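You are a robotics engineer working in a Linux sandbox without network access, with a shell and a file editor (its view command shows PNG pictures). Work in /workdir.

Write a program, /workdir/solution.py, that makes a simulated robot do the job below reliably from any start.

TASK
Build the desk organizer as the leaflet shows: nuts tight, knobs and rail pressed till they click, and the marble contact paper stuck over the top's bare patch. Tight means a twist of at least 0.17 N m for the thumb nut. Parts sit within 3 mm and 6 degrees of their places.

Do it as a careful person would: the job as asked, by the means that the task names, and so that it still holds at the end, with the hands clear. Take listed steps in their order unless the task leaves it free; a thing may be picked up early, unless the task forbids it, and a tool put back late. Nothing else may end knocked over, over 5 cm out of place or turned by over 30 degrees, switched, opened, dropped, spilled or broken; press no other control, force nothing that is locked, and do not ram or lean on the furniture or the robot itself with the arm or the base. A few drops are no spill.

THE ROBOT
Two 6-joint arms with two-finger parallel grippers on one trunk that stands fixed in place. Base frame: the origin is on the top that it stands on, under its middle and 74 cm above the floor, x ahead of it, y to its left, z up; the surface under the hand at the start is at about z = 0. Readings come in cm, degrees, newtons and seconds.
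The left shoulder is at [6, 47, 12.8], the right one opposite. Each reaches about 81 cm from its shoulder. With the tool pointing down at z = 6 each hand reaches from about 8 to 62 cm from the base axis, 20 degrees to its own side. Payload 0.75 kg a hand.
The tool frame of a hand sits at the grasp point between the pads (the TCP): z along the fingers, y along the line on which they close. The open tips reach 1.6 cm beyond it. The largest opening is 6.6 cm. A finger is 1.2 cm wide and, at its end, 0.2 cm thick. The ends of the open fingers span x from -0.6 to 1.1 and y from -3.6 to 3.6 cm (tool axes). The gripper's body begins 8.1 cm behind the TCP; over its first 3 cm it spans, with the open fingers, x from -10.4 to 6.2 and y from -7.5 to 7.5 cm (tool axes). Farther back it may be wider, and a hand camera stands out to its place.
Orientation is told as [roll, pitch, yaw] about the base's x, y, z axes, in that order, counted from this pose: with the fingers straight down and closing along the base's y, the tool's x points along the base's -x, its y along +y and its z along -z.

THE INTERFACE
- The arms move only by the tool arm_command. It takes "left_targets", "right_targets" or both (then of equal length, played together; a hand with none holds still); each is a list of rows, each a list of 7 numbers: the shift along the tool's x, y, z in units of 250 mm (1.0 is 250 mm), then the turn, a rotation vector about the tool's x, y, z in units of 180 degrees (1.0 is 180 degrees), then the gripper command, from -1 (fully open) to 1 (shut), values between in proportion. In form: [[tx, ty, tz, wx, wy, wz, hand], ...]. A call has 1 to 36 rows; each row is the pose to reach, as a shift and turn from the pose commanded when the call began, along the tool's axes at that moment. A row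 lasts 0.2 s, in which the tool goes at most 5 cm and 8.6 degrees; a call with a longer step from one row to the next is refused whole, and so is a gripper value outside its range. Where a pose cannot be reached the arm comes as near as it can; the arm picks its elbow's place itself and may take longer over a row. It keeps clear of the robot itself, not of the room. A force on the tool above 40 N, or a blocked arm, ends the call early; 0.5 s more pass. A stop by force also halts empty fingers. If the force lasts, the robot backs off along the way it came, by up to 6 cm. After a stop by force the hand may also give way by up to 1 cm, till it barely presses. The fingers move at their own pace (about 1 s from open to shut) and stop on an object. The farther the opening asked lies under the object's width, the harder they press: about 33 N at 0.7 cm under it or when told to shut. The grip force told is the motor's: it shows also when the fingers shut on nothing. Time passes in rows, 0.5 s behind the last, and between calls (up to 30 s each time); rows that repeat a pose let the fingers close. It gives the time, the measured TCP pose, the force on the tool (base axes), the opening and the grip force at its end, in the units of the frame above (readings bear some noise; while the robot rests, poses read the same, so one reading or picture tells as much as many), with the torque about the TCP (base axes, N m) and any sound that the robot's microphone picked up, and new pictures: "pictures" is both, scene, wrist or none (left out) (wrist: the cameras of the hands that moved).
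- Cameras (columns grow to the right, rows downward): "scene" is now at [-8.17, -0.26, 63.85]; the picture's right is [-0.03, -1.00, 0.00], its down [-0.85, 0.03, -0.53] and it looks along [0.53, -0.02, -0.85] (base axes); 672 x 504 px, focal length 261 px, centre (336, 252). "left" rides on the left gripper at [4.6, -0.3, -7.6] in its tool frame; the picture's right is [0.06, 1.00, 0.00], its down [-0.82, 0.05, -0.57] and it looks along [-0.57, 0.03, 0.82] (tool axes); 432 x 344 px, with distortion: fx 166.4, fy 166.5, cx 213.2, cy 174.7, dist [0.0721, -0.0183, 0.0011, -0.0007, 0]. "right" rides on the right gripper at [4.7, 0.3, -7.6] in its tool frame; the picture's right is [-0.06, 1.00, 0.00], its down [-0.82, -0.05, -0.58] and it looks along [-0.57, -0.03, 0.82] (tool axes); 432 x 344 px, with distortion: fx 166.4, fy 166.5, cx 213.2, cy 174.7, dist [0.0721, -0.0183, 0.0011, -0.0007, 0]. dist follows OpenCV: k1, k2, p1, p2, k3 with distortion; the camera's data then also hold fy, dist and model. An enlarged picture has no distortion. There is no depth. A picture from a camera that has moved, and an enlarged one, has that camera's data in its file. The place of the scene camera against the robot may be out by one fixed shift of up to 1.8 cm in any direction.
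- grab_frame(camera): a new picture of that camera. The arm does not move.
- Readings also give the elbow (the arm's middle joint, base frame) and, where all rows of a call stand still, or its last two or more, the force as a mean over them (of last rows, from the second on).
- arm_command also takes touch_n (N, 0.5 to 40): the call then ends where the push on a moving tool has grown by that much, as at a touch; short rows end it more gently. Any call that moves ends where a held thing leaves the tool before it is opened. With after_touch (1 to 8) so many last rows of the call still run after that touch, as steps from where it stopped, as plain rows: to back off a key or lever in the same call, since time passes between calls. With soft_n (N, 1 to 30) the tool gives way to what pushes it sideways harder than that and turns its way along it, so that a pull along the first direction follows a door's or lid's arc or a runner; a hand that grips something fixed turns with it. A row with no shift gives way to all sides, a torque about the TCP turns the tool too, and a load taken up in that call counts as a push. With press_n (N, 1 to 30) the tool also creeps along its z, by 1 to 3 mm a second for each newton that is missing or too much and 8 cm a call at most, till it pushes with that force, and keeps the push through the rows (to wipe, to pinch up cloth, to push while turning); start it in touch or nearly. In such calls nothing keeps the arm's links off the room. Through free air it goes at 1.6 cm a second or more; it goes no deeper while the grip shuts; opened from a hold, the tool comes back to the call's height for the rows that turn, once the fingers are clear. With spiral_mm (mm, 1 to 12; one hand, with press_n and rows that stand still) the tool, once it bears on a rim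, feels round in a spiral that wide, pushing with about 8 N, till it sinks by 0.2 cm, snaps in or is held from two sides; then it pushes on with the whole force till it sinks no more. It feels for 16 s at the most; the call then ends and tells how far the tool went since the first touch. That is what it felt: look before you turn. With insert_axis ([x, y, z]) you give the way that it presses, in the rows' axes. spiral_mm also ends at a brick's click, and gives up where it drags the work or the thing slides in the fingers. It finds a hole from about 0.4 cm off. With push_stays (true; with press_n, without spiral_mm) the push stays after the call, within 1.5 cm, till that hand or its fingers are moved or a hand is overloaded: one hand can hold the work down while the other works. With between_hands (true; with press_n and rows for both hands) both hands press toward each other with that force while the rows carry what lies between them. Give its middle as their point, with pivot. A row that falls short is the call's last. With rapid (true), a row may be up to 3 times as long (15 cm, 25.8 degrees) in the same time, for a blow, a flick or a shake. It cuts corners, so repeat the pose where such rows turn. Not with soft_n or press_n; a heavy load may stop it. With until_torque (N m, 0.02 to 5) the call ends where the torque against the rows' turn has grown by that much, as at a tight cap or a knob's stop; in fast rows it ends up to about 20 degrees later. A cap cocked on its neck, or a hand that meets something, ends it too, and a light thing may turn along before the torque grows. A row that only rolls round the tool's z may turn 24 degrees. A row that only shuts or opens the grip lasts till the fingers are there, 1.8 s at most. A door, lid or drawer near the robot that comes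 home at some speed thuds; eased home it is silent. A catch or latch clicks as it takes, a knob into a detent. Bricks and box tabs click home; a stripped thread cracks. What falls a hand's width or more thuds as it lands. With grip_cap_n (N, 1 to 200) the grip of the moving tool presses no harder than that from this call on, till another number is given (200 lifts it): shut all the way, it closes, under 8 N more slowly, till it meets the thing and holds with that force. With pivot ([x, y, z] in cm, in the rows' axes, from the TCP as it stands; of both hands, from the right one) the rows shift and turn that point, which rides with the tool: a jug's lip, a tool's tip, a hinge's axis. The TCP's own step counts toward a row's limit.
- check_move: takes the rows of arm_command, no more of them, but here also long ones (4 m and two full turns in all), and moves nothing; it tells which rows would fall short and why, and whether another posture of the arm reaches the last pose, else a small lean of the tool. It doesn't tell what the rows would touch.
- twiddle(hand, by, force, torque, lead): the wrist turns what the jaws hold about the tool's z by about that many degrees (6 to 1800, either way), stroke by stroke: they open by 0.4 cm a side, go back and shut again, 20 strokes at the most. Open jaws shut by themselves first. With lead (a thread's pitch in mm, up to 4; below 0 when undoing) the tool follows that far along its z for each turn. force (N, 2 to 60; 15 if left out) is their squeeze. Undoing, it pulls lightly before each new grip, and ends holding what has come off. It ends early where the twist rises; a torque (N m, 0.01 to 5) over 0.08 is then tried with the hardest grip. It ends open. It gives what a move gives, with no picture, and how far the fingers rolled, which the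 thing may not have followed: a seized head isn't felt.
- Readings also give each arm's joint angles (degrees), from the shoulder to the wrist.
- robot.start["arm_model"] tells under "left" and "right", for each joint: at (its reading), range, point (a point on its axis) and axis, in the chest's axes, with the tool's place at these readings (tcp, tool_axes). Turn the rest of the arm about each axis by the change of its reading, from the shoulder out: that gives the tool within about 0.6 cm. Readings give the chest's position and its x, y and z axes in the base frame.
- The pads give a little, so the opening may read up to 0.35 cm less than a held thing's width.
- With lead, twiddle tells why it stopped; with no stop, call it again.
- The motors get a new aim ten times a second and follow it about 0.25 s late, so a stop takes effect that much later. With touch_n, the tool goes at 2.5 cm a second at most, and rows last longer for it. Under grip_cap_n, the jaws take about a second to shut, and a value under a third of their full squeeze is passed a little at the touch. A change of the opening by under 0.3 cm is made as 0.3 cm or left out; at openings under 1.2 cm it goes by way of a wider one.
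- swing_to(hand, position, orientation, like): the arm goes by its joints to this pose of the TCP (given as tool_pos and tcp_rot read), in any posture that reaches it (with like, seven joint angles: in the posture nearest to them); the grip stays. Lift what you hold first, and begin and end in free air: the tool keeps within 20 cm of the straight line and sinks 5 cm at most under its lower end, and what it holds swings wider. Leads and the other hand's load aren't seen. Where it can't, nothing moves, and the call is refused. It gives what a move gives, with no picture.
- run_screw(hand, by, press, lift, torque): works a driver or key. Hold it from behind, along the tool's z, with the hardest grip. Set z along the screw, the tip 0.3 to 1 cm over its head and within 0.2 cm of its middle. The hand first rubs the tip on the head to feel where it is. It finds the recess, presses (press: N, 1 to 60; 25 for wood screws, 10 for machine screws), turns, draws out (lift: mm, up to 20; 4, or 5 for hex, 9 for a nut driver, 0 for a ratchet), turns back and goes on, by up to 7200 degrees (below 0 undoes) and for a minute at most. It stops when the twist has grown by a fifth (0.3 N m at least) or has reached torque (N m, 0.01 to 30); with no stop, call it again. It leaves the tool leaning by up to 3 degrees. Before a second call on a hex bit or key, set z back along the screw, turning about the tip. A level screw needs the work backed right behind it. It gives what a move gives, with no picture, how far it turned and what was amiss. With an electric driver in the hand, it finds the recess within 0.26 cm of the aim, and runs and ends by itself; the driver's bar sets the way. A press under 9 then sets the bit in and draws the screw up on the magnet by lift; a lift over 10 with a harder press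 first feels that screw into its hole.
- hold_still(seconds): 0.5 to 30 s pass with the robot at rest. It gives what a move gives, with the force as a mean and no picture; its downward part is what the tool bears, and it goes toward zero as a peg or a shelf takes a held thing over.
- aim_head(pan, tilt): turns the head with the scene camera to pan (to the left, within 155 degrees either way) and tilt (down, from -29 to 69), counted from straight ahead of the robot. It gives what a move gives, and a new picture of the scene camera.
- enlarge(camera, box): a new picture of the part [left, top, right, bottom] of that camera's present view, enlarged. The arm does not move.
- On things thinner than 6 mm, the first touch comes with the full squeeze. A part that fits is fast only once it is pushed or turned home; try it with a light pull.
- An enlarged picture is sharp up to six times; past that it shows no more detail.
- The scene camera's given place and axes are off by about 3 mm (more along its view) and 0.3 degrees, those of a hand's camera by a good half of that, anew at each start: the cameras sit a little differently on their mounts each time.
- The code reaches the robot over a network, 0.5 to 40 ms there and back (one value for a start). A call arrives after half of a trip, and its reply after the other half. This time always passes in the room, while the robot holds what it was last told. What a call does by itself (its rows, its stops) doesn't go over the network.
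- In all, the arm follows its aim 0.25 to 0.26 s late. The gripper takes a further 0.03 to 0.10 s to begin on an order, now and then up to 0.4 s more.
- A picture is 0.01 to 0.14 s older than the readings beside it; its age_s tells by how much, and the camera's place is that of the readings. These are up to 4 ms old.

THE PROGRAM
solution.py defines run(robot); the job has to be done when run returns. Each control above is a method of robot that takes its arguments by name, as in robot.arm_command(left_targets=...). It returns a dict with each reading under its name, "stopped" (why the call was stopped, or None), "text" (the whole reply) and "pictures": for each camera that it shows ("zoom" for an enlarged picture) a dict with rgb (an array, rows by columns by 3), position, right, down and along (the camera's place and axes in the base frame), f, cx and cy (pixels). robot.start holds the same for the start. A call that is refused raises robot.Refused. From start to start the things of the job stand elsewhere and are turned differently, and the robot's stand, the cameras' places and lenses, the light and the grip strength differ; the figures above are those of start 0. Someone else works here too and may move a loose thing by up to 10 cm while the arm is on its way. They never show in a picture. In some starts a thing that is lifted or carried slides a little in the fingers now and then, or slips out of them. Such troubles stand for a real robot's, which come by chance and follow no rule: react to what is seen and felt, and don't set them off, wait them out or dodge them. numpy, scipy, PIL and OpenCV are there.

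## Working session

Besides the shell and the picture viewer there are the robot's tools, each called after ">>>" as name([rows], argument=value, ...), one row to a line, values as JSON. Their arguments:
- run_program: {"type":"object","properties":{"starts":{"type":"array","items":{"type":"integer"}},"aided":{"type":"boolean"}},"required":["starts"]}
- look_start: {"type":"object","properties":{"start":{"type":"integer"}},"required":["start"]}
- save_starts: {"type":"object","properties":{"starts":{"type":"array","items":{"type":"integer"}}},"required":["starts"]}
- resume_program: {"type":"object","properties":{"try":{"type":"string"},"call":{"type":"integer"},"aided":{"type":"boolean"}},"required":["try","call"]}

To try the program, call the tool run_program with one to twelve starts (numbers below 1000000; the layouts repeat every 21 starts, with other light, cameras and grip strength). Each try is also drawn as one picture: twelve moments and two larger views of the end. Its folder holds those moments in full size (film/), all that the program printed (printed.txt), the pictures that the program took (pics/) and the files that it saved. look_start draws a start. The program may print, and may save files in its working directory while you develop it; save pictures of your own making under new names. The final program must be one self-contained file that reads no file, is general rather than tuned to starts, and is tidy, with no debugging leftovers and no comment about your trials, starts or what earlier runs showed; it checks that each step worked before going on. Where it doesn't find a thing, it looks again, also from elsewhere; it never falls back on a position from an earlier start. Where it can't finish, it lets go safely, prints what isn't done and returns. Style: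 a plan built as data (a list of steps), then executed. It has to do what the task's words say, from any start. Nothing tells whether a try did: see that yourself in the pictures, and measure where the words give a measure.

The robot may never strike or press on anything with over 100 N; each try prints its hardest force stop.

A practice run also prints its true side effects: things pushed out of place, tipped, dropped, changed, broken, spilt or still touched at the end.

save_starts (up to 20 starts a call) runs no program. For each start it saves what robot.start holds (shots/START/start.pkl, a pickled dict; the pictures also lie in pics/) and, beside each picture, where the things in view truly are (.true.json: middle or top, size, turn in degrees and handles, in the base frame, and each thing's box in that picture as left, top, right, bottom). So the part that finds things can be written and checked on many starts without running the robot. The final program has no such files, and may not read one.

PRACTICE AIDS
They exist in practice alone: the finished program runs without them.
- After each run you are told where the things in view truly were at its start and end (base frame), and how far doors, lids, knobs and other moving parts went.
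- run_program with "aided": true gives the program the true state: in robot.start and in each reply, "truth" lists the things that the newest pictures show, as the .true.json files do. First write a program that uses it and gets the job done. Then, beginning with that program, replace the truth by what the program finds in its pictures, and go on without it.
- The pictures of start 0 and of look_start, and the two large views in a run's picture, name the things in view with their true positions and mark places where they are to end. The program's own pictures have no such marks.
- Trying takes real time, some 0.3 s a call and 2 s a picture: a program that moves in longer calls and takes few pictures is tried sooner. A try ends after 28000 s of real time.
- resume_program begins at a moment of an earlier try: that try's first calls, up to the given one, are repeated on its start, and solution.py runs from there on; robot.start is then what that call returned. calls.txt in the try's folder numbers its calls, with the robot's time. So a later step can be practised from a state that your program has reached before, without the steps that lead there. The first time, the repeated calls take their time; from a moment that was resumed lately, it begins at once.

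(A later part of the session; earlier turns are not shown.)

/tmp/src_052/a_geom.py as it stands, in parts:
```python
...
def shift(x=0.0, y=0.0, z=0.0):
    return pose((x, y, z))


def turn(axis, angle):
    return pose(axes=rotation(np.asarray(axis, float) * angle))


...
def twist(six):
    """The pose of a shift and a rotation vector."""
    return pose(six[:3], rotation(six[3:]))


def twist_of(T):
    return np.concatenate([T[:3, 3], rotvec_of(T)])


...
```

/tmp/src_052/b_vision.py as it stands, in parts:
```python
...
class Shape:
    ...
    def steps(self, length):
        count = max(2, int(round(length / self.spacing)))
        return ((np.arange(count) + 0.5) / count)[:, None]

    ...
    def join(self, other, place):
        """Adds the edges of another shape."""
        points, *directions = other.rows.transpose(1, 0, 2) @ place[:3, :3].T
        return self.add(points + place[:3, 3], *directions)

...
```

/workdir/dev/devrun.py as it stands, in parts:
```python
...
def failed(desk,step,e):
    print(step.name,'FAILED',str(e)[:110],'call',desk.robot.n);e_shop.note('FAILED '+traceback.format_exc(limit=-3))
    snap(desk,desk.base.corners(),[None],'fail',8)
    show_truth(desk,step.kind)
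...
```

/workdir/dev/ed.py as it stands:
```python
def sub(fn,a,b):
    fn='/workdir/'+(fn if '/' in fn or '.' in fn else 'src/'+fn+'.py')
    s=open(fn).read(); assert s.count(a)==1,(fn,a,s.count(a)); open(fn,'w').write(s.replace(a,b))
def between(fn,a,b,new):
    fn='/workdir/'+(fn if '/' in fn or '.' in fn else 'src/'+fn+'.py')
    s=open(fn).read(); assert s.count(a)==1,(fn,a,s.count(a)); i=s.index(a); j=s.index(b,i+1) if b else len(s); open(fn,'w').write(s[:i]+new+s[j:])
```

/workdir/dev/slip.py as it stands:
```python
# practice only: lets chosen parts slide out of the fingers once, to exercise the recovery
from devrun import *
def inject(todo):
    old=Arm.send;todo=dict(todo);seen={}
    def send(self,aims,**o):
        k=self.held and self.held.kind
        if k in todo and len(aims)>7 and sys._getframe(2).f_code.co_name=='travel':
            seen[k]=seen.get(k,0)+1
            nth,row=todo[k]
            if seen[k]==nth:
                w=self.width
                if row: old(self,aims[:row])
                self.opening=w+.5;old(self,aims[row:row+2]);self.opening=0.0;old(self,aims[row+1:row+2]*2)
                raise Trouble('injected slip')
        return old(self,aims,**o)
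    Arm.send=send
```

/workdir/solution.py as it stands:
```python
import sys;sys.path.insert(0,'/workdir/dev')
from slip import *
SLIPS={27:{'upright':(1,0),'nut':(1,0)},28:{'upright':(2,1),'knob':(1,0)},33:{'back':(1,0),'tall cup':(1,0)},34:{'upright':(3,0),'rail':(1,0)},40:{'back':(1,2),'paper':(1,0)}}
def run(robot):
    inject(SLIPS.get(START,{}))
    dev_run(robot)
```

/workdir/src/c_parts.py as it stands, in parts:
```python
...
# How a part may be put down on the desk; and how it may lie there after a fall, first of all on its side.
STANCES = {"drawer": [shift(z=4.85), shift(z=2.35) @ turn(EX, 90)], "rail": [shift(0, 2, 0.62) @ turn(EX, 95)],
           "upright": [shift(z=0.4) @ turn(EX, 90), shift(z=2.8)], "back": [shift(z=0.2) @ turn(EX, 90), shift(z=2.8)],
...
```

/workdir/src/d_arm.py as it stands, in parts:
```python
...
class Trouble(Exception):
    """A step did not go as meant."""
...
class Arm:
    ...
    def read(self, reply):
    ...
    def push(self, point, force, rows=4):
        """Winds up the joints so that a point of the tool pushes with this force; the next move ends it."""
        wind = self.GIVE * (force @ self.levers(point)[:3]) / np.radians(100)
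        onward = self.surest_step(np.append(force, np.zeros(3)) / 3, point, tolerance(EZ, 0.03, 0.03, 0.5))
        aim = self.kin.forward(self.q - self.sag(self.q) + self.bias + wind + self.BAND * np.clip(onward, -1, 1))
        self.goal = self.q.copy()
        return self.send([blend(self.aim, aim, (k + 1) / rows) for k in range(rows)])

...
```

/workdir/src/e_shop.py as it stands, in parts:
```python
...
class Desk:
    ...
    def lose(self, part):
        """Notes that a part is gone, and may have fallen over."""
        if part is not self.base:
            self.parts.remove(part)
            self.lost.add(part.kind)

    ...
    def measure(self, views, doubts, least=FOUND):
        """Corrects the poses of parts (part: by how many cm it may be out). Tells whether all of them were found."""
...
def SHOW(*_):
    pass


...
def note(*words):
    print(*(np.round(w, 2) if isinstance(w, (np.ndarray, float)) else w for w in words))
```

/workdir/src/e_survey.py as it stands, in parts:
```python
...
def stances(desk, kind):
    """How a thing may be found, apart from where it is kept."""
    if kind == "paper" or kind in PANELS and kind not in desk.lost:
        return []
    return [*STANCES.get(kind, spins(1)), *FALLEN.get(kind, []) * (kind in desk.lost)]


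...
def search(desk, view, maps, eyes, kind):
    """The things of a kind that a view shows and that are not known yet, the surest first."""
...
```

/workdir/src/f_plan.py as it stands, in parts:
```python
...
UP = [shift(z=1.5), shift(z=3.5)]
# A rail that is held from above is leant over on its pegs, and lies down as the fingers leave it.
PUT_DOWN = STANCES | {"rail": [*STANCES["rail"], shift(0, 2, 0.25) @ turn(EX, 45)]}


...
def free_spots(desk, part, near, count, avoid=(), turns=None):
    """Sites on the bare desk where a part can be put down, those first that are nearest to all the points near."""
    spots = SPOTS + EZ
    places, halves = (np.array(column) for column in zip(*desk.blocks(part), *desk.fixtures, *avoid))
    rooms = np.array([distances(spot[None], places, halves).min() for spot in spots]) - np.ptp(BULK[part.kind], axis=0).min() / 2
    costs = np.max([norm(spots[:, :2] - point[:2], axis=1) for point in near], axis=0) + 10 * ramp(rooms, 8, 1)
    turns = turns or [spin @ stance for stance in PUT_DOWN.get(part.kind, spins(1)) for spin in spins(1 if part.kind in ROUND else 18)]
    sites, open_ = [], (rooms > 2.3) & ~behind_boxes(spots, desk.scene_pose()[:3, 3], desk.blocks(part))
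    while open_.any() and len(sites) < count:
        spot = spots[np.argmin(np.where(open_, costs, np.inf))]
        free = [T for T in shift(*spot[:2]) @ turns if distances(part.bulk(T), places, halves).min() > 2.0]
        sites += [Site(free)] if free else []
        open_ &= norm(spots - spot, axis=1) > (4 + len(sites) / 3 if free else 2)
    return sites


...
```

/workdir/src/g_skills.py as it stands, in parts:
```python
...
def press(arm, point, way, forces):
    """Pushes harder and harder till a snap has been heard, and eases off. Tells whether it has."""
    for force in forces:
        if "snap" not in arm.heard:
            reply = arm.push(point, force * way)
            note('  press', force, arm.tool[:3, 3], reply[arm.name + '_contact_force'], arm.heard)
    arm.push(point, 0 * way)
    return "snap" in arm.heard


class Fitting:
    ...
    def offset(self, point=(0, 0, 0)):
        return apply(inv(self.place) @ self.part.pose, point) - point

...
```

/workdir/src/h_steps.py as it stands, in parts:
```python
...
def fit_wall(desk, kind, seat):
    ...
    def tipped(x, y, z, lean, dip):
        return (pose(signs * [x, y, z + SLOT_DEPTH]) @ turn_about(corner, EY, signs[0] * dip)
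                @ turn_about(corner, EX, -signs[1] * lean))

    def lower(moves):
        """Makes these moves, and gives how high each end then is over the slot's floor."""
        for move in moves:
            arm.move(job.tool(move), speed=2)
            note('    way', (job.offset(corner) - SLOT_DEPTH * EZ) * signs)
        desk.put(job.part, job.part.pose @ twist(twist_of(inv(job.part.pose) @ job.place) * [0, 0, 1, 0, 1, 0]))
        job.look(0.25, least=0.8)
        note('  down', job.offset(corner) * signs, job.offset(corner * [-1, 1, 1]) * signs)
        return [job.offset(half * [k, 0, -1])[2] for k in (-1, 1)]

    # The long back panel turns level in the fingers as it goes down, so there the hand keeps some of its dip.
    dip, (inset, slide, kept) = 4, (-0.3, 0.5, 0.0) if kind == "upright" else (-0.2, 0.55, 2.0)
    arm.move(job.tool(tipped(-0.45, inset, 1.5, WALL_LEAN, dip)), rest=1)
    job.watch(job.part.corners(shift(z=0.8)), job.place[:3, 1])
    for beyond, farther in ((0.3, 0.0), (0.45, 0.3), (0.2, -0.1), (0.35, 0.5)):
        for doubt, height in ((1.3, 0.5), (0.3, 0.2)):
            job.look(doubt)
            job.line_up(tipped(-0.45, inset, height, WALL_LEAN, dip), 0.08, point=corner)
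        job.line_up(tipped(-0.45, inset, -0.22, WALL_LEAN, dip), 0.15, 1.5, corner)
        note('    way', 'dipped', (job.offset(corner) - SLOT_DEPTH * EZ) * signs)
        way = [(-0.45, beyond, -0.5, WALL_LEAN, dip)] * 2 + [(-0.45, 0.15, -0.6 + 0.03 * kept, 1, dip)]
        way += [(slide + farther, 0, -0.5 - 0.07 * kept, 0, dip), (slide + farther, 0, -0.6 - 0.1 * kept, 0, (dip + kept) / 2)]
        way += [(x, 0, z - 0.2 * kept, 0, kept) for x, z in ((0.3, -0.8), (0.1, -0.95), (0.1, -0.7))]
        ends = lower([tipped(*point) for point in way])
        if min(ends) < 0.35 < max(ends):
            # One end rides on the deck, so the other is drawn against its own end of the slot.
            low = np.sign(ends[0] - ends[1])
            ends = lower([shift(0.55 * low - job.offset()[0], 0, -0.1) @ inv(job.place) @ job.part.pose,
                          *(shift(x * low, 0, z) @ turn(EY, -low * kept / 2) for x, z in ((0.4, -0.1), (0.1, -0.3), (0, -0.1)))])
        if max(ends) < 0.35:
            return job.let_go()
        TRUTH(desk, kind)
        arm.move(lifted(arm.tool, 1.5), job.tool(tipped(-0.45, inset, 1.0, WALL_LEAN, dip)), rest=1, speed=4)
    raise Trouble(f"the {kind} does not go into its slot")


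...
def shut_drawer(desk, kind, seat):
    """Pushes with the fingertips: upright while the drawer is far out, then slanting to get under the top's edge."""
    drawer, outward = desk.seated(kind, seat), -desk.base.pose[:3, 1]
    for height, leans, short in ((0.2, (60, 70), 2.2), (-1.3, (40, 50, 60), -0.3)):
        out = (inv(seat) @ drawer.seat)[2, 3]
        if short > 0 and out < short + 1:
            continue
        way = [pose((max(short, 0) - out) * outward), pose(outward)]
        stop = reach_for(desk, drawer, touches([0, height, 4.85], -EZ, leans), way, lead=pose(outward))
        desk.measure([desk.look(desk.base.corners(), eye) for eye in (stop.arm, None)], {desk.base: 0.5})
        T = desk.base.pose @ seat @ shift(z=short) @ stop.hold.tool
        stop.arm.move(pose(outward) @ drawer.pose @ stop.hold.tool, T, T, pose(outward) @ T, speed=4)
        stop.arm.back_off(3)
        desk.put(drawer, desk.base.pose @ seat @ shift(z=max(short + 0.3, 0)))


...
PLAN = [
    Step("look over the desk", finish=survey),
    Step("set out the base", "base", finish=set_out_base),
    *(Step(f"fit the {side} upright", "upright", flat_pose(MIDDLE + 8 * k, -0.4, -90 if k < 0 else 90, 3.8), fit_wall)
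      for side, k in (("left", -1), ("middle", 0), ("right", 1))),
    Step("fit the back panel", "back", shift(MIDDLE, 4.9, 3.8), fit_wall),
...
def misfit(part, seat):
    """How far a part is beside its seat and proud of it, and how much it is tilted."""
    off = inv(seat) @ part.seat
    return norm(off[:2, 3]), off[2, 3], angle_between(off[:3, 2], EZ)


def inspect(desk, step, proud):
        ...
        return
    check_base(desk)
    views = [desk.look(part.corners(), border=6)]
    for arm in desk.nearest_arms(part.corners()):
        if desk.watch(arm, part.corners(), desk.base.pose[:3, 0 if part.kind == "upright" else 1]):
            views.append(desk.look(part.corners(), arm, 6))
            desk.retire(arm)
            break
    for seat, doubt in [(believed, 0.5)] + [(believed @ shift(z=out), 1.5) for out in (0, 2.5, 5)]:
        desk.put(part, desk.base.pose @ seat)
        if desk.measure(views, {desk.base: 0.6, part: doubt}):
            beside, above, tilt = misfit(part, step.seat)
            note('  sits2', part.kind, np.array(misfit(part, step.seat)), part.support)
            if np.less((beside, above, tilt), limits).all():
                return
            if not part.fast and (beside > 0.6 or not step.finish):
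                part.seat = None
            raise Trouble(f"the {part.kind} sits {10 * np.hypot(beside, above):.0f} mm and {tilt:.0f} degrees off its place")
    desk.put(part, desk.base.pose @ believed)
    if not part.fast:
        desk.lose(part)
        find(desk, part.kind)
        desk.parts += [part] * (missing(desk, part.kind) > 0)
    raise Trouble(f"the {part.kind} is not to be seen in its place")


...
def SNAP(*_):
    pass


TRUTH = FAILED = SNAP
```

```bash
cd /workdir/dev; cat > /tmp/e.py <<'E'
from ed import *
sub('c_parts','''"rail": [shift(0, 2, 0.62) @ turn(EX, 95)],''','''"rail": [shift(0, 2, 0.62) @ turn(EX, 95), np.eye(4)],''')
sub('f_plan','''# A rail that is held from above is leant over on its pegs, and lies down as the fingers leave it.
PUT_DOWN = STANCES | {"rail": [*STANCES["rail"], shift(0, 2, 0.25) @ turn(EX, 45)]}
''','')
sub('f_plan','PUT_DOWN.get','STANCES.get')
sub('h_steps','''        desk.put(job.part, job.part.pose @ twist(twist_of(inv(job.part.pose) @ job.place) * [0, 0, 1, 0, 1, 0]))
''','''        if job.offset(corner)[2] < SLOT_DEPTH / 2:
            desk.put(job.part, job.part.pose @ twist(twist_of(inv(job.part.pose) @ job.place) * [0, 0, 1, 0, 1, 0]))
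''')
sub('h_steps','''    # The long back panel turns level in the fingers as it goes down, so there the hand keeps some of its dip.
''','''    # The long back panel turns level in the fingers as it goes down, and is not to flop forward: there the hand keeps some slant.
''')
sub('h_steps','''[(-0.45, 0.15, -0.6 + 0.03 * kept, 1, dip)]''','''[(-0.45, 0.15, -0.6 + 0.03 * kept, 1 + kept, dip)]''')
sub('h_steps','''[(slide + farther, 0, -0.5 - 0.07 * kept, 0, dip), (slide + farther, 0, -0.6 - 0.1 * kept, 0, (dip + kept) / 2)]''','''[(slide + farther, 0, -0.5 - 0.07 * kept, kept, dip), (slide + farther, 0, -0.6 - 0.1 * kept, kept, (dip + kept) / 2)]''')
sub('h_steps','''[(x, 0, z - 0.2 * kept, 0, kept) for''','''[(x, 0, z - 0.2 * kept, kept, kept) for''')
sub('h_steps','''*(shift(x * low, 0, z) @ turn(EY, -low * kept / 2) for x, z in ((0.4, -0.1), (0.1, -0.3), (0, -0.1)))])''','''*(shift(x * low) @ tipped(0, 0, z, kept, 0) @ turn(EY, -low * kept / 2)
                            for x, z in ((0.4, -0.7), (0.1, -0.9), (0, -0.7)))])''')
between('h_steps','''    for seat, doubt in [(believed, 0.5)] + [(believed @''','''    if not part.fast:
        desk.lose(part)''','''    least, found = FOUND, None
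    for out, doubt in ((0, 0.5), (0.6, 0.5), (0, 1.5), (2.5, 1.5), (5, 1.5)):
        desk.put(part, desk.base.pose @ believed @ shift(z=out))
        if least < 0.97 and desk.measure(views, {desk.base: 0.6, part: doubt}, least):
            least, found = part.support + 0.03, part.seat
    desk.put(part, desk.base.pose @ (believed if found is None else found))
    if found is not None:
        beside, above, tilt = misfit(part, step.seat)
        note('  sits2', part.kind, np.array(misfit(part, step.seat)), least - 0.03)
        if np.less((beside, above, tilt), limits).all():
            return
        if not part.fast and (beside > 0.6 or not step.finish):
            part.seat = None
        raise Trouble(f"the {part.kind} sits {10 * np.hypot(beside, above):.0f} mm and {tilt:.0f} degrees off its place")
''')
sub('h_steps','(-1.3, (40, 50, 60), -0.3)','(-1.3, (40, 50, 60), -0.45)')
E
python3 - < /tmp/e.py; cat ed.py; grep -n "least, found" -B3 -A22 ../src/h_steps.py | cut -c1-140 | head -50
```

```text
def sub(fn,a,b):
    fn='/workdir/'+(fn if '/' in fn or '.' in fn else 'src/'+fn+'.py')
    s=open(fn).read(); assert s.count(a)==1,(fn,a,s.count(a)); open(fn,'w').write(s.replace(a,b))
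def between(fn,a,b,new):
    fn='/workdir/'+(fn if '/' in fn or '.' in fn else 'src/'+fn+'.py')
    s=open(fn).read(); assert s.count(a)==1,(fn,a,s.count(a)); i=s.index(a); j=s.index(b,i+1) if b else len(s); open(fn,'w').write(s[:i]+new+s[j:])
432-            views.append(desk.look(part.corners(), arm, 6))
433-            desk.retire(arm)
434-            break
435:    least, found = FOUND, None
436-    for out, doubt in ((0, 0.5), (0.6, 0.5), (0, 1.5), (2.5, 1.5), (5, 1.5)):
437-        desk.put(part, desk.base.pose @ believed @ shift(z=out))
438-        if least < 0.97 and desk.measure(views, {desk.base: 0.6, part: doubt}, least):
439:            least, found = part.support + 0.03, part.seat
440-    desk.put(part, desk.base.pose @ (believed if found is None else found))
441-    if found is not None:
442-        beside, above, tilt = misfit(part, step.seat)
443-        note('  sits2', part.kind, np.array(misfit(part, step.seat)), least - 0.03)
444-        if np.less((beside, above, tilt), limits).all():
445-            return
446-        if not part.fast and (beside > 0.6 or not step.finish):
447-            part.seat = None
448-        raise Trouble(f"the {part.kind} sits {10 * np.hypot(beside, above):.0f} mm and {tilt:.0f} degrees off its place")
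449-    if not part.fast:
450-        desk.lose(part)
451-        find(desk, part.kind)
452-        desk.parts += [part] * (missing(desk, part.kind) > 0)
453-    raise Trouble(f"the {part.kind} is not to be seen in its place")
454-
455-
456-def perform(desk, step):
457-    if step.kind:
458-        check_desk(desk)
459-    if step.bring and not desk.seated(step.kind, step.seat):
460-        step.bring(desk, step.kind, step.seat)
461-    if step.bring and step.finish and not desk.seated(step.kind, step.seat).fast:
```

```bash
cd /workdir; cat src/e_shop.py
```

```text
from d_arm import *


# ----------------------------------------------------------------------------
# The desk as the program knows it: cameras, calibration, parts, and free ways between them.
# ----------------------------------------------------------------------------

FOUND = 0.62
FIXED = "fixtures"
SPOTS = np.array(list(itertools.product(np.arange(8, 48, 1.5), np.arange(-42, 36, 1.5), [0.0])))
DESK_TOP = (shift(z=-50.35), [200, 200, 50])
# The arms keep off the sill, the wall and the things on the next table. These boxes count from the bag.
SURROUNDINGS = [(shift(45, 0, 65), [20, 200, 50]), (shift(50, 0, 0), [20, 200, 15]), (shift(5, -142, 0), [28, 20, 8])]


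def distances(points, places, halves, radii=0.0):
    """For each box, how far the nearest of the points is outside it."""
    places, halves = np.asarray(places), np.asarray(halves)
    over = np.abs(places[:, :3, :3].transpose(0, 2, 1) @ (points.T - places[:, :3, 3:])) - halves[..., None]
    return (norm(np.maximum(over, 0), axis=1) + np.minimum(over.max(axis=1), 0) - radii).min(axis=1)


def on_desk(x):
    return np.array([x[0], x[1], 0, 0, 0, x[2]])


def nudged(T, six):
    """A pose shifted and turned about its own origin, in the desk's axes."""
    return pose(T[:3, 3] + six[:3], rotation(six[3:]) @ T[:3, :3])


class Desk:
    SCENE_SPREAD = np.array([1.1, 1.1, 1.1, 0.3, 0.3, 0.3])

    def __init__(self, robot):
        self.robot = robot
        self.left, self.right = self.arms = Arm(robot, "left"), Arm(robot, "right")
        self.left.partner, self.right.partner = self.right, self.left
        self.parts, self.lost, self.last_stop = [], set(), None
        self.fixtures = [(pose(arm.kin.shoulder * [1, 1, 0]), half) for arm in self.arms
                         for half in ([10.3, 10.3, 1], [8.1, 8.1, 10], [7.1, 7.1, 17.5])]
        self.fixtures += [(np.eye(4), [6, 6, 4.5]), (np.eye(4), [3.8, 3.8, 11]), beam(8 * EZ - EX, 64 * EZ - 14 * EX, 3.3)]
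        self.base = Part("base", np.eye(4))
        self.scene = robot.start["pictures"]["scene"]
        self.scene_errors = np.zeros(6)
        self.lenses = {arm.name: robot.start["pictures"][arm.name] for arm in self.arms}
        self.greys = {"scene": [], "left": [], "right": []}

    def of_kind(self, *kinds):
        return [part for part in self.parts if part.kind in kinds]

    def loose(self, *kinds):
        return [part for part in self.of_kind(*kinds) if part.seat is None]

    def seated(self, kind, seat):
        """The part of this kind that has been brought to a seat, or None."""
        return next((part for part in self.of_kind(kind) if part.seat is not None and gap(part.seat, seat)[0] < 7), None)

    def lose(self, part):
        """Notes that a part is gone, and may have fallen over."""
        if part is not self.base:
            self.parts.remove(part)
            self.lost.add(part.kind)

    def set_base(self, place):
        self.base.pose = place
        for part in self.parts:
            if part.seat is not None:
                part.pose = place @ part.seat

    # -- pictures --

    def scene_pose(self, errors=None):
        return nudged(camera_pose(self.scene), self.scene_errors if errors is None else errors)

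    def look(self, points, arm=None, border=1.0):
        """An enlarged picture of these points, from a hand's camera or else from the scene camera."""
        name, lens = (arm.name, self.lenses[arm.name]) if arm else ("scene", self.scene)
        camera = arm.tool @ arm.camera_in_hand() if arm else self.scene_pose()
        size = np.array(lens["rgb"].shape[1::-1], float)
        seen = apply(inv(camera), points)
        depth = np.maximum(seen[:, 2:], 2.0)
        low, high = (np.clip([lens["cx"], lens["cy"]] + lens["f"] * (seen[:, :2] + edge) / depth, 0, size)
                     for edge in (-border, border))
        low, high = low.min(axis=0), high.max(axis=0)
        half = size / 2 * max(((high - low) / size).max(), 1 / 7)
        middle = np.clip((low + high) / 2, half, size - half)
        box = np.concatenate([middle - half, middle + half]).round().astype(int).tolist()
        view = View(self.robot.enlarge(camera=name, box=box)["pictures"]["zoom"], camera)
        self.mask_arms(view, arm)
        self.balance(view, self.greys[name])
        return view

    def overview(self):
        """All that the scene camera sees, put together from nine enlarged pictures."""
        height, width = self.scene["rgb"].shape[:2]
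        tiles = [[self.robot.enlarge(camera="scene", box=[u, v, u + width // 3, v + height // 3])["pictures"]["zoom"]
                  for u in range(0, width, width // 3)] for v in range(0, height, height // 3)]
        rgb = np.vstack([np.hstack([tile["rgb"] for tile in row]) for row in tiles])
        view = View(tiles[0][0] | {"rgb": rgb}, self.scene_pose())
        self.mask_arms(view, None)
        self.balance(view, self.greys["scene"])
        for seam in range(-3, 3):
            view.masked[height + seam::height] = view.masked[:, width + seam::width] = 1
        return view

    def balance(self, view, greys):
        """Takes the colour of the bare desk, in the first pictures of a camera, for white."""
        if len(greys) < 7:
            spots = SPOTS[~behind_boxes(SPOTS, view.pose[:3, 3], self.blocks(margin=1))]
            pixels = view.project(spots)[view.holds(view.project(spots), 3)]
            if len(pixels) > 40:
                grey = np.median(sample(view.rgb, pixels), axis=0) + 1
                greys.append(grey / grey[1])
        view.white = np.float32(np.median(greys or [np.ones(3)], axis=0))

    def mask_arms(self, view, owner):
        view.masked = np.zeros(view.rgb.shape[:2], np.uint8)
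        for arm in self.arms:
            pieces = [apply(arm.tool, finger_points(arm.width, side, levels))
                      for side in (-1, 1) for levels in (FINGER[:4, 0], FINGER[3:5 if arm is owner else None, 0])]
            if arm is not owner:
                boxes = arm.boxes()
                pieces += [apply(place, CORNERS * half) for place, half in boxes[:4] + boxes[6:]]
            for piece in pieces:
                seen = apply(inv(view.pose), piece)
                if seen[:, 2].min() > 1:
                    cv2.fillConvexPoly(view.masked, cv2.convexHull(view.pixels(seen).astype(np.int32)), 1)
        view.masked = cv2.dilate(view.masked, np.ones((7, 7), np.uint8))

    def blocks(self, *but, margin=0.1):
        return [box for part in self.parts if part not in but for box in part.shape.blocks(part.pose, margin)]

    def freedom(self, part, doubt, first, rides):
        """A part's pose as a function of the fitted numbers, their spread, and the spans over which to try them."""
        own, holder, before, base = slice(first, first + 6), self.holder(part), part.pose, self.base.pose
        swing = min(np.degrees(1.3 * doubt / np.ptp(part.shape.rows[:, 0], axis=0).max()), 25)
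        if holder:
            pad, swing = holder.tool @ pose(PAD), max(swing, 7 * doubt)
            rest = inv(pad) @ before
            # Seen end-on, the tilt of a knob cannot be told.
            swing = 0.4 if part.kind == "knob" and rest[0, 2] > 0.3 else swing
            return (lambda x: pad @ twist(x[own]) @ rest, [doubt / 2, 0.05, doubt / 2, 0.7, swing, 0.7],
                    {first: doubt, first + 2: doubt, first + 4: swing})
        loose = [doubt / 2, *[min(5 * doubt, 3)] * 2] if part.seat is not None else [0.05, 1, 1] if part.kind in PANELS else [0.02] * 3
        turns = {} if looks_round(part.kind, before) else {first + 5: swing}
        return (lambda x: nudged(base, rides * x[:6]) @ inv(base) @ nudged(before, x[own]),
                [doubt, doubt, *loose, swing if turns else 0.01], {first: doubt, first + 1: doubt} | turns)

    def measure(self, views, doubts, least=FOUND):
        """Corrects the poses of parts (part: by how many cm it may be out). Tells whether all of them were found."""
        RECORD(self, views, doubts)
        roofs = [top for top in self.of_kind("top") if top.seat is not None and self.base in doubts and top not in doubts]
        doubts = dict.fromkeys([self.base] * (self.base in doubts) + roofs, 0.06) | doubts
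        places, spans, groups, spread = {}, {}, {}, []
        for k, (part, doubt) in enumerate(doubts.items()):
            rides = part.seat is not None and self.base in doubts
            places[part], own_spread, spans[part] = self.freedom(part, doubt, 6 * k, rides)
            spread += own_spread
            groups[part] = [Sighting(view, part.shape, places[part], lambda x, n=n, view=view: view.pose @ twist(x[n:n + 6]),
                                     self.blocks(part), COLOURS.get(part.kind),
                                     [*range(6 * rides), *range(6 * k, 6 * k + 6), *range(n, n + 6)])
                            for n, view in zip(itertools.count(6 * len(doubts), 6), views)]
        for view in views:
            spread += [0.01] * 3 + [0.03] * 3 if view is views[0] else [0.07] * 3 + [0.15] * 3
        sightings, x = sum(groups.values(), []), np.zeros(len(spread))
        for roof in roofs:
            groups[roof] = groups[self.base] = groups[roof] + groups[self.base]
        for part, doubt in doubts.items():
            if doubt > 0.3:
                x = scan(groups[part], x, spans[part], doubt)
        x, _ = fit(sightings, spread, (0.4, 0.2, 0.1), x)
        SHOW(sightings, x)
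        for part, group in groups.items():
            part.count, part.support = sum(sighting.count for sighting in group), support(group)
        found = [part for part in doubts if part.support > least]
        for k, part in enumerate(doubts):
            note('  measure', part.kind, support(groups[part]), [s.count for s in groups[part]], x[6 * k:6 * k + 6])
        for part in found:
            self.put(part, places[part](x))
        return len(found) == len(doubts)

    def holder(self, part):
        return next((arm for arm in self.arms if arm.held is part), None)

    def put(self, part, place):
        """Notes that a part is at this pose."""
        part.pose = place = twist(twist_of(place))
        if self.holder(part):
            part.grasp = inv(self.holder(part).tool) @ place
        elif part is self.base:
            self.set_base(place)
        elif part.seat is not None:
            part.seat = inv(self.base.pose) @ place

    # -- calibration --

    def camera_for(self, numbers, arm, q):
        if arm is None:
            return self.scene_pose(numbers[34:40])
        errors = numbers[:17] if arm is self.left else numbers[17:34]
        return arm.camera_in_hand(errors) if q is None else arm.tool_at(q, errors) @ arm.camera_in_hand(errors)

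    def adjust(self, records, base):
        """Fits the errors of both arms and all cameras to what the cameras saw of the base and the fingers."""
        spread = np.concatenate([Arm.SPREAD, Arm.SPREAD, self.SCENE_SPREAD, [3, 3, 3]])
        numbers = np.concatenate([self.left.errors, self.right.errors, self.scene_errors,
                                  (self.base.pose - base)[:2, 3], [wrap(yaw_of(self.base.pose) - yaw_of(base))]])

        def miss(record, numbers):
            arm, q, seen, weight = record
            place = np.eye(4) if arm and q is None else nudged(base, on_desk(numbers[40:]))
            return weight @ twist_of(inv(place @ seen) @ self.camera_for(numbers, arm, q))

        for round_ in range(3):
            information, pull = np.diag(spread ** -2.0), -numbers / spread ** 2
            for record in records:
                now, jacobian = miss(record, numbers), np.zeros((6, len(numbers)))
                own = {self.left: range(17), self.right: range(17, 34), None: range(34, 40)}[record[0]]
                for k in [*own, 40, 41, 42]:
                    jacobian[:, k] = (miss(record, numbers + 1e-2 * np.eye(len(numbers))[k]) - now) / 1e-2
                trust = 1 / (1 + now @ now / 12) if round_ or record is not records[-1] else 1
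                information += trust * jacobian.T @ jacobian
                pull -= trust * jacobian.T @ now
            numbers = numbers + np.linalg.solve(information, pull)
        self.left.errors, self.right.errors, self.scene_errors = numbers[:17], numbers[17:34], numbers[34:40]
        for arm in self.arms:
            arm.tool = arm.tool_at(arm.q)
        self.set_base(nudged(base, on_desk(numbers[40:])))
        return [float(norm(miss(record, numbers))) for record in records]

    def locate_camera(self, view, shape, place, spread, reach, blocks=()):
        """The camera's pose against a shape that it sees, a weight for errors in it, and the fit's support."""
        sighting = Sighting(view, shape, lambda x: place, lambda x: view.pose @ twist(x), list(blocks))
        swivel = np.degrees(reach / norm((place - view.pose)[:3, 3]))
        sighting.colour = green if shape is self.base.shape else None
        x = scan([sighting], np.zeros(6), {3: swivel, 4: swivel, 5: swivel}, reach)
        sighting.colour = None
        x, information = fit([sighting], spread, np.geomspace(reach / 2, 0.05, 6), x)
        floor = np.diag(np.square([0.02, 0.02, 0.02, 0.06, 0.06, 0.1]))
        weight = np.linalg.cholesky(np.linalg.inv(np.linalg.inv(information + 1e-3 * np.eye(6)) + floor)).T
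        return inv(place) @ view.pose @ twist(x), weight, sighting.support

    def viewpoints(self, arm):
        """Postures from which the hand's camera sees the base, as unlike each other as can be."""
        found = []
        for heading, tilt, spin, distance in itertools.product(range(0, 360, 45), (12, 32, 50), (0, 90, 180, 270), (13, 20)):
            T = turn(EZ, heading) @ turn(EY, tilt) @ turn(EZ, spin) @ TOOL_DOWN
            T = pose(apply(self.base.pose, [0, 0, DECK]), T) @ shift(-1, 0, -distance)
            found += [q for q in arm.postures(T, 12) if 25 < q[4] and abs(q[3]) < 60 and abs(q[5]) < 110
                      and T[2, 3] > 11 and self.room(arm, [q]) > 3.5]
        scale = np.array([2, 1.5, 1, 1.5, 1.2, 0.5])
        chosen = [min(found, key=lambda q: norm((q - arm.q) * scale))]
        while len(chosen) < 6:
            chosen.append(max(found, key=lambda q: min(norm((q - c) * scale) for c in chosen)))
        tour = chosen[:1]
        for _ in range(5):
            tour.append(min((c for c in chosen if not any(c is t for t in tour)), key=lambda c: np.abs(c - tour[-1]).max()))
        return tour

    def calibrate(self, arms):
        """Finds the errors of the scene camera and of these arms, and corrects the parts that were seen with the old ones."""
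        base, shape = self.base.pose, self.base.shape
        before = self.scene_pose()
        view = self.look(self.base.corners())
        records = [(None, None, *self.locate_camera(view, shape, base, [3] * 6, 2.0, self.blocks(self.base))[:2])]
        misses = self.adjust(records, base)
        for arm in arms:
            for q in self.viewpoints(arm):
                self.travel(arm, q, rest=2)
                known = sum(record[0] is arm for record in records)
                if known == 0:
                    view = self.look(apply(arm.tool, FINGERS.rows[:, 0]), arm, 0.3)
                    view.pose, view.masked = arm.camera_in_hand(), None
                    records.append((arm, None, *self.locate_camera(view, FINGERS, np.eye(4), Arm.SPREAD[11:], 0.4)[:2]))
                view = self.look(self.base.corners(), arm, 1.5)
                seen, weight, support = self.locate_camera(view, shape, self.base.pose, [1.5] * 3 + [5] * 3,
                                                           3.5 if known < 4 else 1.5, self.blocks(self.base))
                if support > 0.7:
                    records.append((arm, arm.q, seen, weight))
                    misses = self.adjust(records, base)
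                    note('cal', arm.name, round(support, 2), np.round(misses, 1))
            self.travel(arm, Arm.REST)
        for part in self.parts:
            if part is not self.base:
                eye, ray = self.scene_pose()[:3, 3], (self.scene_pose() @ inv(before))[:3, :3] @ (part.pose - before)[:3, 3]
                part.pose = pose(eye + ray * (part.pose[2, 3] - eye[2]) / ray[2], part.pose)
        note('errors', self.left.errors, self.right.errors, self.scene_errors)
        if any(sum(record[0] is arm and miss < 6 for record, miss in zip(records, misses)) < 5 for arm in arms):
            raise Trouble("the hand cameras do not agree on where the base is")

    def watch(self, arm, points, side, rises=(25, 40, 55), beside=()):
        """Brings a hand's camera to where it sees these points, if it can be from along the line side.
        It leaves room for the postures beside, which the other arm is going to take."""
        middle = points.mean(axis=0)
        distance = np.clip(2 * norm(points - middle, axis=1).max(), 23, 28)
        taken = [box for q in (None, *beside) for box in arm.partner.boxes(q)]
        blocks, options = taken + self.blocks(arm.partner.held, margin=-0.1), []
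        for heading, rise in itertools.product(range(0, 360, 20), rises):
            outward = (turn(EZ, heading) @ turn(EY, -rise))[:3, 0]
            cost = 4 * behind_boxes(points, middle + distance * outward, blocks).mean() - 3 * abs(outward @ side)
            for flip, far in itertools.product((1, -1), (1.0, 1.3)):
                camera = frame(middle + far * distance * outward, -outward, flip * np.cross(outward, EZ))
                T = camera @ turn(EY, 12) @ pose(-arm.mount[:3, 3])
                options += [(cost + far + abs(q[3]) / 90 + (q[4] < 15), q) for q in arm.postures(T, 8)]
        for _, q in sorted(options, key=lambda option: option[0])[:90]:
            if distances(arm.body(q, hand_points(OPEN)[0])[0], *zip(*taken)).min() > 3.5 and self.room(arm, [q], OPEN) > 3:
                self.travel(arm, q, OPEN, rest=1)
                return True
        return False

    # -- free ways --

    def clearances(self, arm, path, opening=None, load=None, but=(), partner=True):
        """How near the hand, its load and the forearm come to each part along a path of joint angles.
        The desk's top and the other arm are given under None, the fixtures under FIXED."""
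        local, radii = hand_points(arm.width if opening is None else opening)
        if load is not None:
            local, radii = np.concatenate([local, load]), np.append(radii, np.zeros(len(load)))
        radii = np.append(radii, [3.8] * 12)
        spans = [4] * 12 + [12, 8 if load is None else 4 + norm(load, axis=1).max()]
        rows = [(None, *box) for box in [DESK_TOP] + arm.partner.boxes() * partner] + [(FIXED, *box) for box in self.fixtures]
        rows += [(part, *box) for part in self.parts if part is not arm.held and part not in but
                 and (part.kind != "paper" or part.seat is None)
                 for box in part.shape.blocks(part.pose, 0.0)]
        owners, places, halves = (np.array(column, kind) for column, kind in zip(zip(*rows), (object, float, float)))
        least = np.full(len(rows), 5.0)
        for q in path:
            points, spine = arm.body(q, local)
            near = distances(spine, places, halves, spans) < least
            least[near] = np.minimum(least[near], distances(points, places[near], halves[near], radii))
        return {owners[k]: least[k] for k in np.argsort(-least)}

    def room(self, arm, path, opening=None, load=None):
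        return min(self.clearances(arm, path, opening, load).values())

    def free_way(self, arm, start, end, opening):
        """Postures from start to end, raised at the shoulder over whatever is in between, and the room at each; or None."""
        load = arm.held.bulk(arm.held.grasp) if arm.held else None
        count = int(max(np.abs(end - start).max() / 6, gap(arm.tool_at(start), arm.tool_at(end))[0] / 2.5)) + 2
        straight = np.linspace(start, end, count)
        ends = [min(self.room(arm, [q], opening, load), 3.0) - 0.3 for q in (start, end)]
        places = np.array([arm.tool_at(q)[:3, 3] for q in straight])
        slope = min(0.2, 0.015 * count)
        wanted = np.minimum(2.7, np.minimum(ends[0] + slope * norm(places - places[0], axis=1),
                                            ends[1] + slope * norm(places - places[-1], axis=1)))
        steps, shoulder = np.abs(np.arange(count) - np.arange(count)[:, None]), np.eye(6)[1]
        raises, rooms, tried = np.zeros(count), np.zeros(count), np.full(count, -1.0)
        while (raises != tried).any():
            for k in np.flatnonzero(raises != tried):
                rooms[k], tried[k] = self.room(arm, [straight[k] - raises[k] * shoulder], opening, load), raises[k]
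            raises = (raises + 3 * (rooms < wanted) - 2.5 * np.maximum(steps - 1, 0)).max(axis=1)
            if raises.max() > 45:
                return None
        for q, height, room in zip((start, end), raises[[0, -1]], ends):
            if self.room(arm, q - np.arange(0, height + 1, 1.5)[:, None] * shoulder, opening, load) < min(room - 0.1, 0.4):
                return None
        return [*zip(straight - raises[:, None] * shoulder, np.minimum(rooms, np.append(ends[0], rooms[:-1]))), (end, ends[1])]

    def detours(self, arm, start, end):
        """Lists of postures to pass on the way, the shortest first: some beside either end, some drawn up."""
        first, last = ([[], *([near] for aside in (lifted(T, 6), T @ shift(z=-6), shift(-9, 0, 3) @ T)
                              if (near := arm.solve(aside, q, 50)) is not None)] for q in (start, end) for T in [arm.tool_at(q)])
        high = [np.where([1, 0, 0, 0, 0, 1], q, Arm.REST) for q in (start, end)]
        return sorted((a + b + c for b in ([], high[:1], high[1:], high) for a in first for c in last), key=len)

    def travel(self, arm, q, opening=None, rest=0):
        """Takes the arm to a posture by its joints."""
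        arm.exit = []
        if not arm.aim_known:
            with contextlib.suppress(self.robot.Refused):
                arm.swing(arm.q)
        if opening is not None:
            arm.opening = opening
        way = functools.cache(lambda start, end: self.free_way(arm, np.array(start), np.array(end), max(arm.width, arm.opening)))
        for detour in self.detours(arm, arm.goal, q):
            ways = list(itertools.starmap(way, itertools.pairwise(map(tuple, [arm.goal, *detour, q]))))
            if all(ways):
                path, rooms = zip(*sum(ways, []))
                arm.play(path, np.interp(rooms, [1.5, 4.5], [8, 24]), rest)
                if np.abs(arm.q - q).max() > 6:
                    note('posture missed', arm.q, q)
                    arm.swing(q)
                return
        raise Trouble(f"the {arm.name} arm finds no free way")

    def retire(self, arm):
        if np.abs(arm.q - Arm.REST).max() > 5:
            self.travel(arm, Arm.REST)

    def clear_view(self):
        """Takes both arms to rest, the higher hand first."""
        for arm in sorted(self.arms, key=lambda arm: -arm.tool[2, 3]):
            try:
                self.retire(arm)
            except Trouble:
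                arm.back_off(2.5)
        for arm in self.arms:
            self.retire(arm)

    def nearest_arms(self, points):
        return sorted(self.arms, key=lambda arm: norm(points.mean(axis=0) - arm.kin.shoulder))


def SHOW(*_):
    pass


RECORD = SHOW


def note(*words):
    print(*(np.round(w, 2) if isinstance(w, (np.ndarray, float)) else w for w in words))
```

```bash
cd /workdir; sed -n 1,25p src/a_geom.py; grep -n "note(\|SHOW\|RECORD\|SNAP\|TRUTH\|FAILED" src/*.py | wc -l; cat dev/devrun.py; cat stub.py
```

```text
import contextlib
import copy
import functools
import itertools
from dataclasses import dataclass, field, replace

import cv2
import numpy as np
from scipy.spatial.transform import Rotation

cv2.setNumThreads(1)

# ----------------------------------------------------------------------------
# Geometry. Lengths are in cm, angles in degrees, poses are 4 x 4 matrices.
# ----------------------------------------------------------------------------

EX, EY, EZ = np.eye(3)
TOOL_DOWN = np.diag([-1.0, 1.0, -1.0, 1.0])
norm = np.linalg.norm


def unit(v):
    v = np.asarray(v, float)
    return v / np.maximum(norm(v, axis=-1, keepdims=True), 1e-12)

35
from boot import *
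import h_steps,g_skills,io,contextlib
def failed(desk,step,e):
    print(step.name,'FAILED',str(e)[:110],'call',desk.robot.n);e_shop.note('FAILED '+traceback.format_exc(limit=-3))
    snap(desk,desk.base.corners(),[None],'fail',8)
    show_truth(desk,step.kind)
h_steps.SNAP=snap;h_steps.TRUTH=show_truth;h_steps.FAILED=failed
def dev_run(robot,resume=None,first=0,last=99,skip=(),fix=None):
    desk=load(robot,resume) if resume else Desk(Proxy(robot))
    if fix: fix(desk)
    t0=time.time()
    for k,step in enumerate(h_steps.PLAN):
        if k<first or k>last or k in skip: continue
        with contextlib.redirect_stdout(io.StringIO()): save(desk,f's{k}')
        e_shop.note(f'#### {k} {step.name} call {desk.robot.n} t {desk.robot.t} real {time.time()-t0:.0f} cpu {time.process_time():.0f}')
        flaw=h_steps.attempt(desk,step)
        show_truth(desk,step.kind,rel=step.kind!='base')
        if flaw: print('NOT DONE',k,step.name)
        if flaw and not (step.bring and desk.seated(step.kind,step.seat)) or os.path.exists('/workdir/STOP'):
            h_steps.empty_hands(desk);break
    save(desk,'end');print('real',round(time.time()-t0),'cpu',round(time.process_time()))
import sys;sys.path.insert(0,'/workdir/dev')
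from devrun import *
def run(robot): dev_run(robot)
```

```bash
cd /workdir; cat > dev/build.py <<'E'
"""Concatenates src/ into one file. usage: build.py [out]"""
import re,glob,sys,ast
HEAD='''"""Builds the desk organizer of the leaflet with two arms.

The parts are found, and lined up with their seats, by fitting their outlines to the edges in the cameras' pictures.
PLAN, near the end, lists the steps. run() works through them, checks each one, and tries it again where it failed.
"""

'''
out=[]
for fn in sorted(glob.glob('/workdir/src/*.py')):
    s=open(fn).read()
    s=re.sub(r'^from [a-h]_\w+ import \*\n+','',s,flags=re.M)
    s=re.sub(r'^def (SHOW|SNAP)\(\*_\):\n    pass\n*','',s,flags=re.M)
    s=re.sub(r'^(RECORD = SHOW|TRUTH = FAILED = SNAP)\n*','',s,flags=re.M)
    s=re.sub(r'^def note\(.*\n.*\n*','',s,flags=re.M)
    s=re.sub(r'^ *for k, part in enumerate\(doubts\):\n *note\(.*\n','',s,flags=re.M)
    s=re.sub(r'return note\(.*','return',s)
    s=re.sub(r'^ *(note|SHOW|RECORD|SNAP|TRUTH|FAILED)\(.*\n','',s,flags=re.M)
    s=s.replace('reply = arm.push(point, force * way)','arm.push(point, force * way)')
    out.append(s.strip('\n'))
text=HEAD+'\n\n\n'.join(out)+'\n'
ast.parse(text)
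assert not re.search(r'\b(note|SHOW|RECORD|SNAP|TRUTH|FAILED)\(',text)
open(sys.argv[1] if sys.argv[1:] else '/workdir/solution.py','w').write(text)
print(text.count('\n'),'lines; longest',max(map(len,text.split('\n'))))
E
python3 dev/build.py /tmp/single.py; python3 -m pyflakes /tmp/single.py 2>&1 | head; cd /tmp && python3 -c "import single"; cd /workdir/dev; timeout 500 python3 fake.py 16 18 2>&1 | tail -8 | cut -c1-200
```

```text
2566 lines; longest 149
python3.13: No module named pyflakes
16 <21,0,86:78> <23,1,-90:87> <22,-2,-90:83> <22,4,-90:85> <20,1,-90:82> <23,-5,-90:80> <20,-4,-90:80> <19,4,-90:68> <24,6,-90:26> <18,-1,-90:30> <17,2,-90:30> <17,-4,-90:30> [30s] topL8 PARK:rail top
18 <21,7,-128:32> <30,1,-90:18> <30,4,-90:17> [7s] nut*R4 drawR4 draw*R5 knobL4 sim 897 cpu 42
```

```bash
cd /workdir; cp stub.py solution.py; rm -rf runs/052_*/rec runs/053_*/rec runs/054_*/rec; rm -rf /tmp/src_056; cp -r src /tmp/src_056
```

```text
(no output)
```

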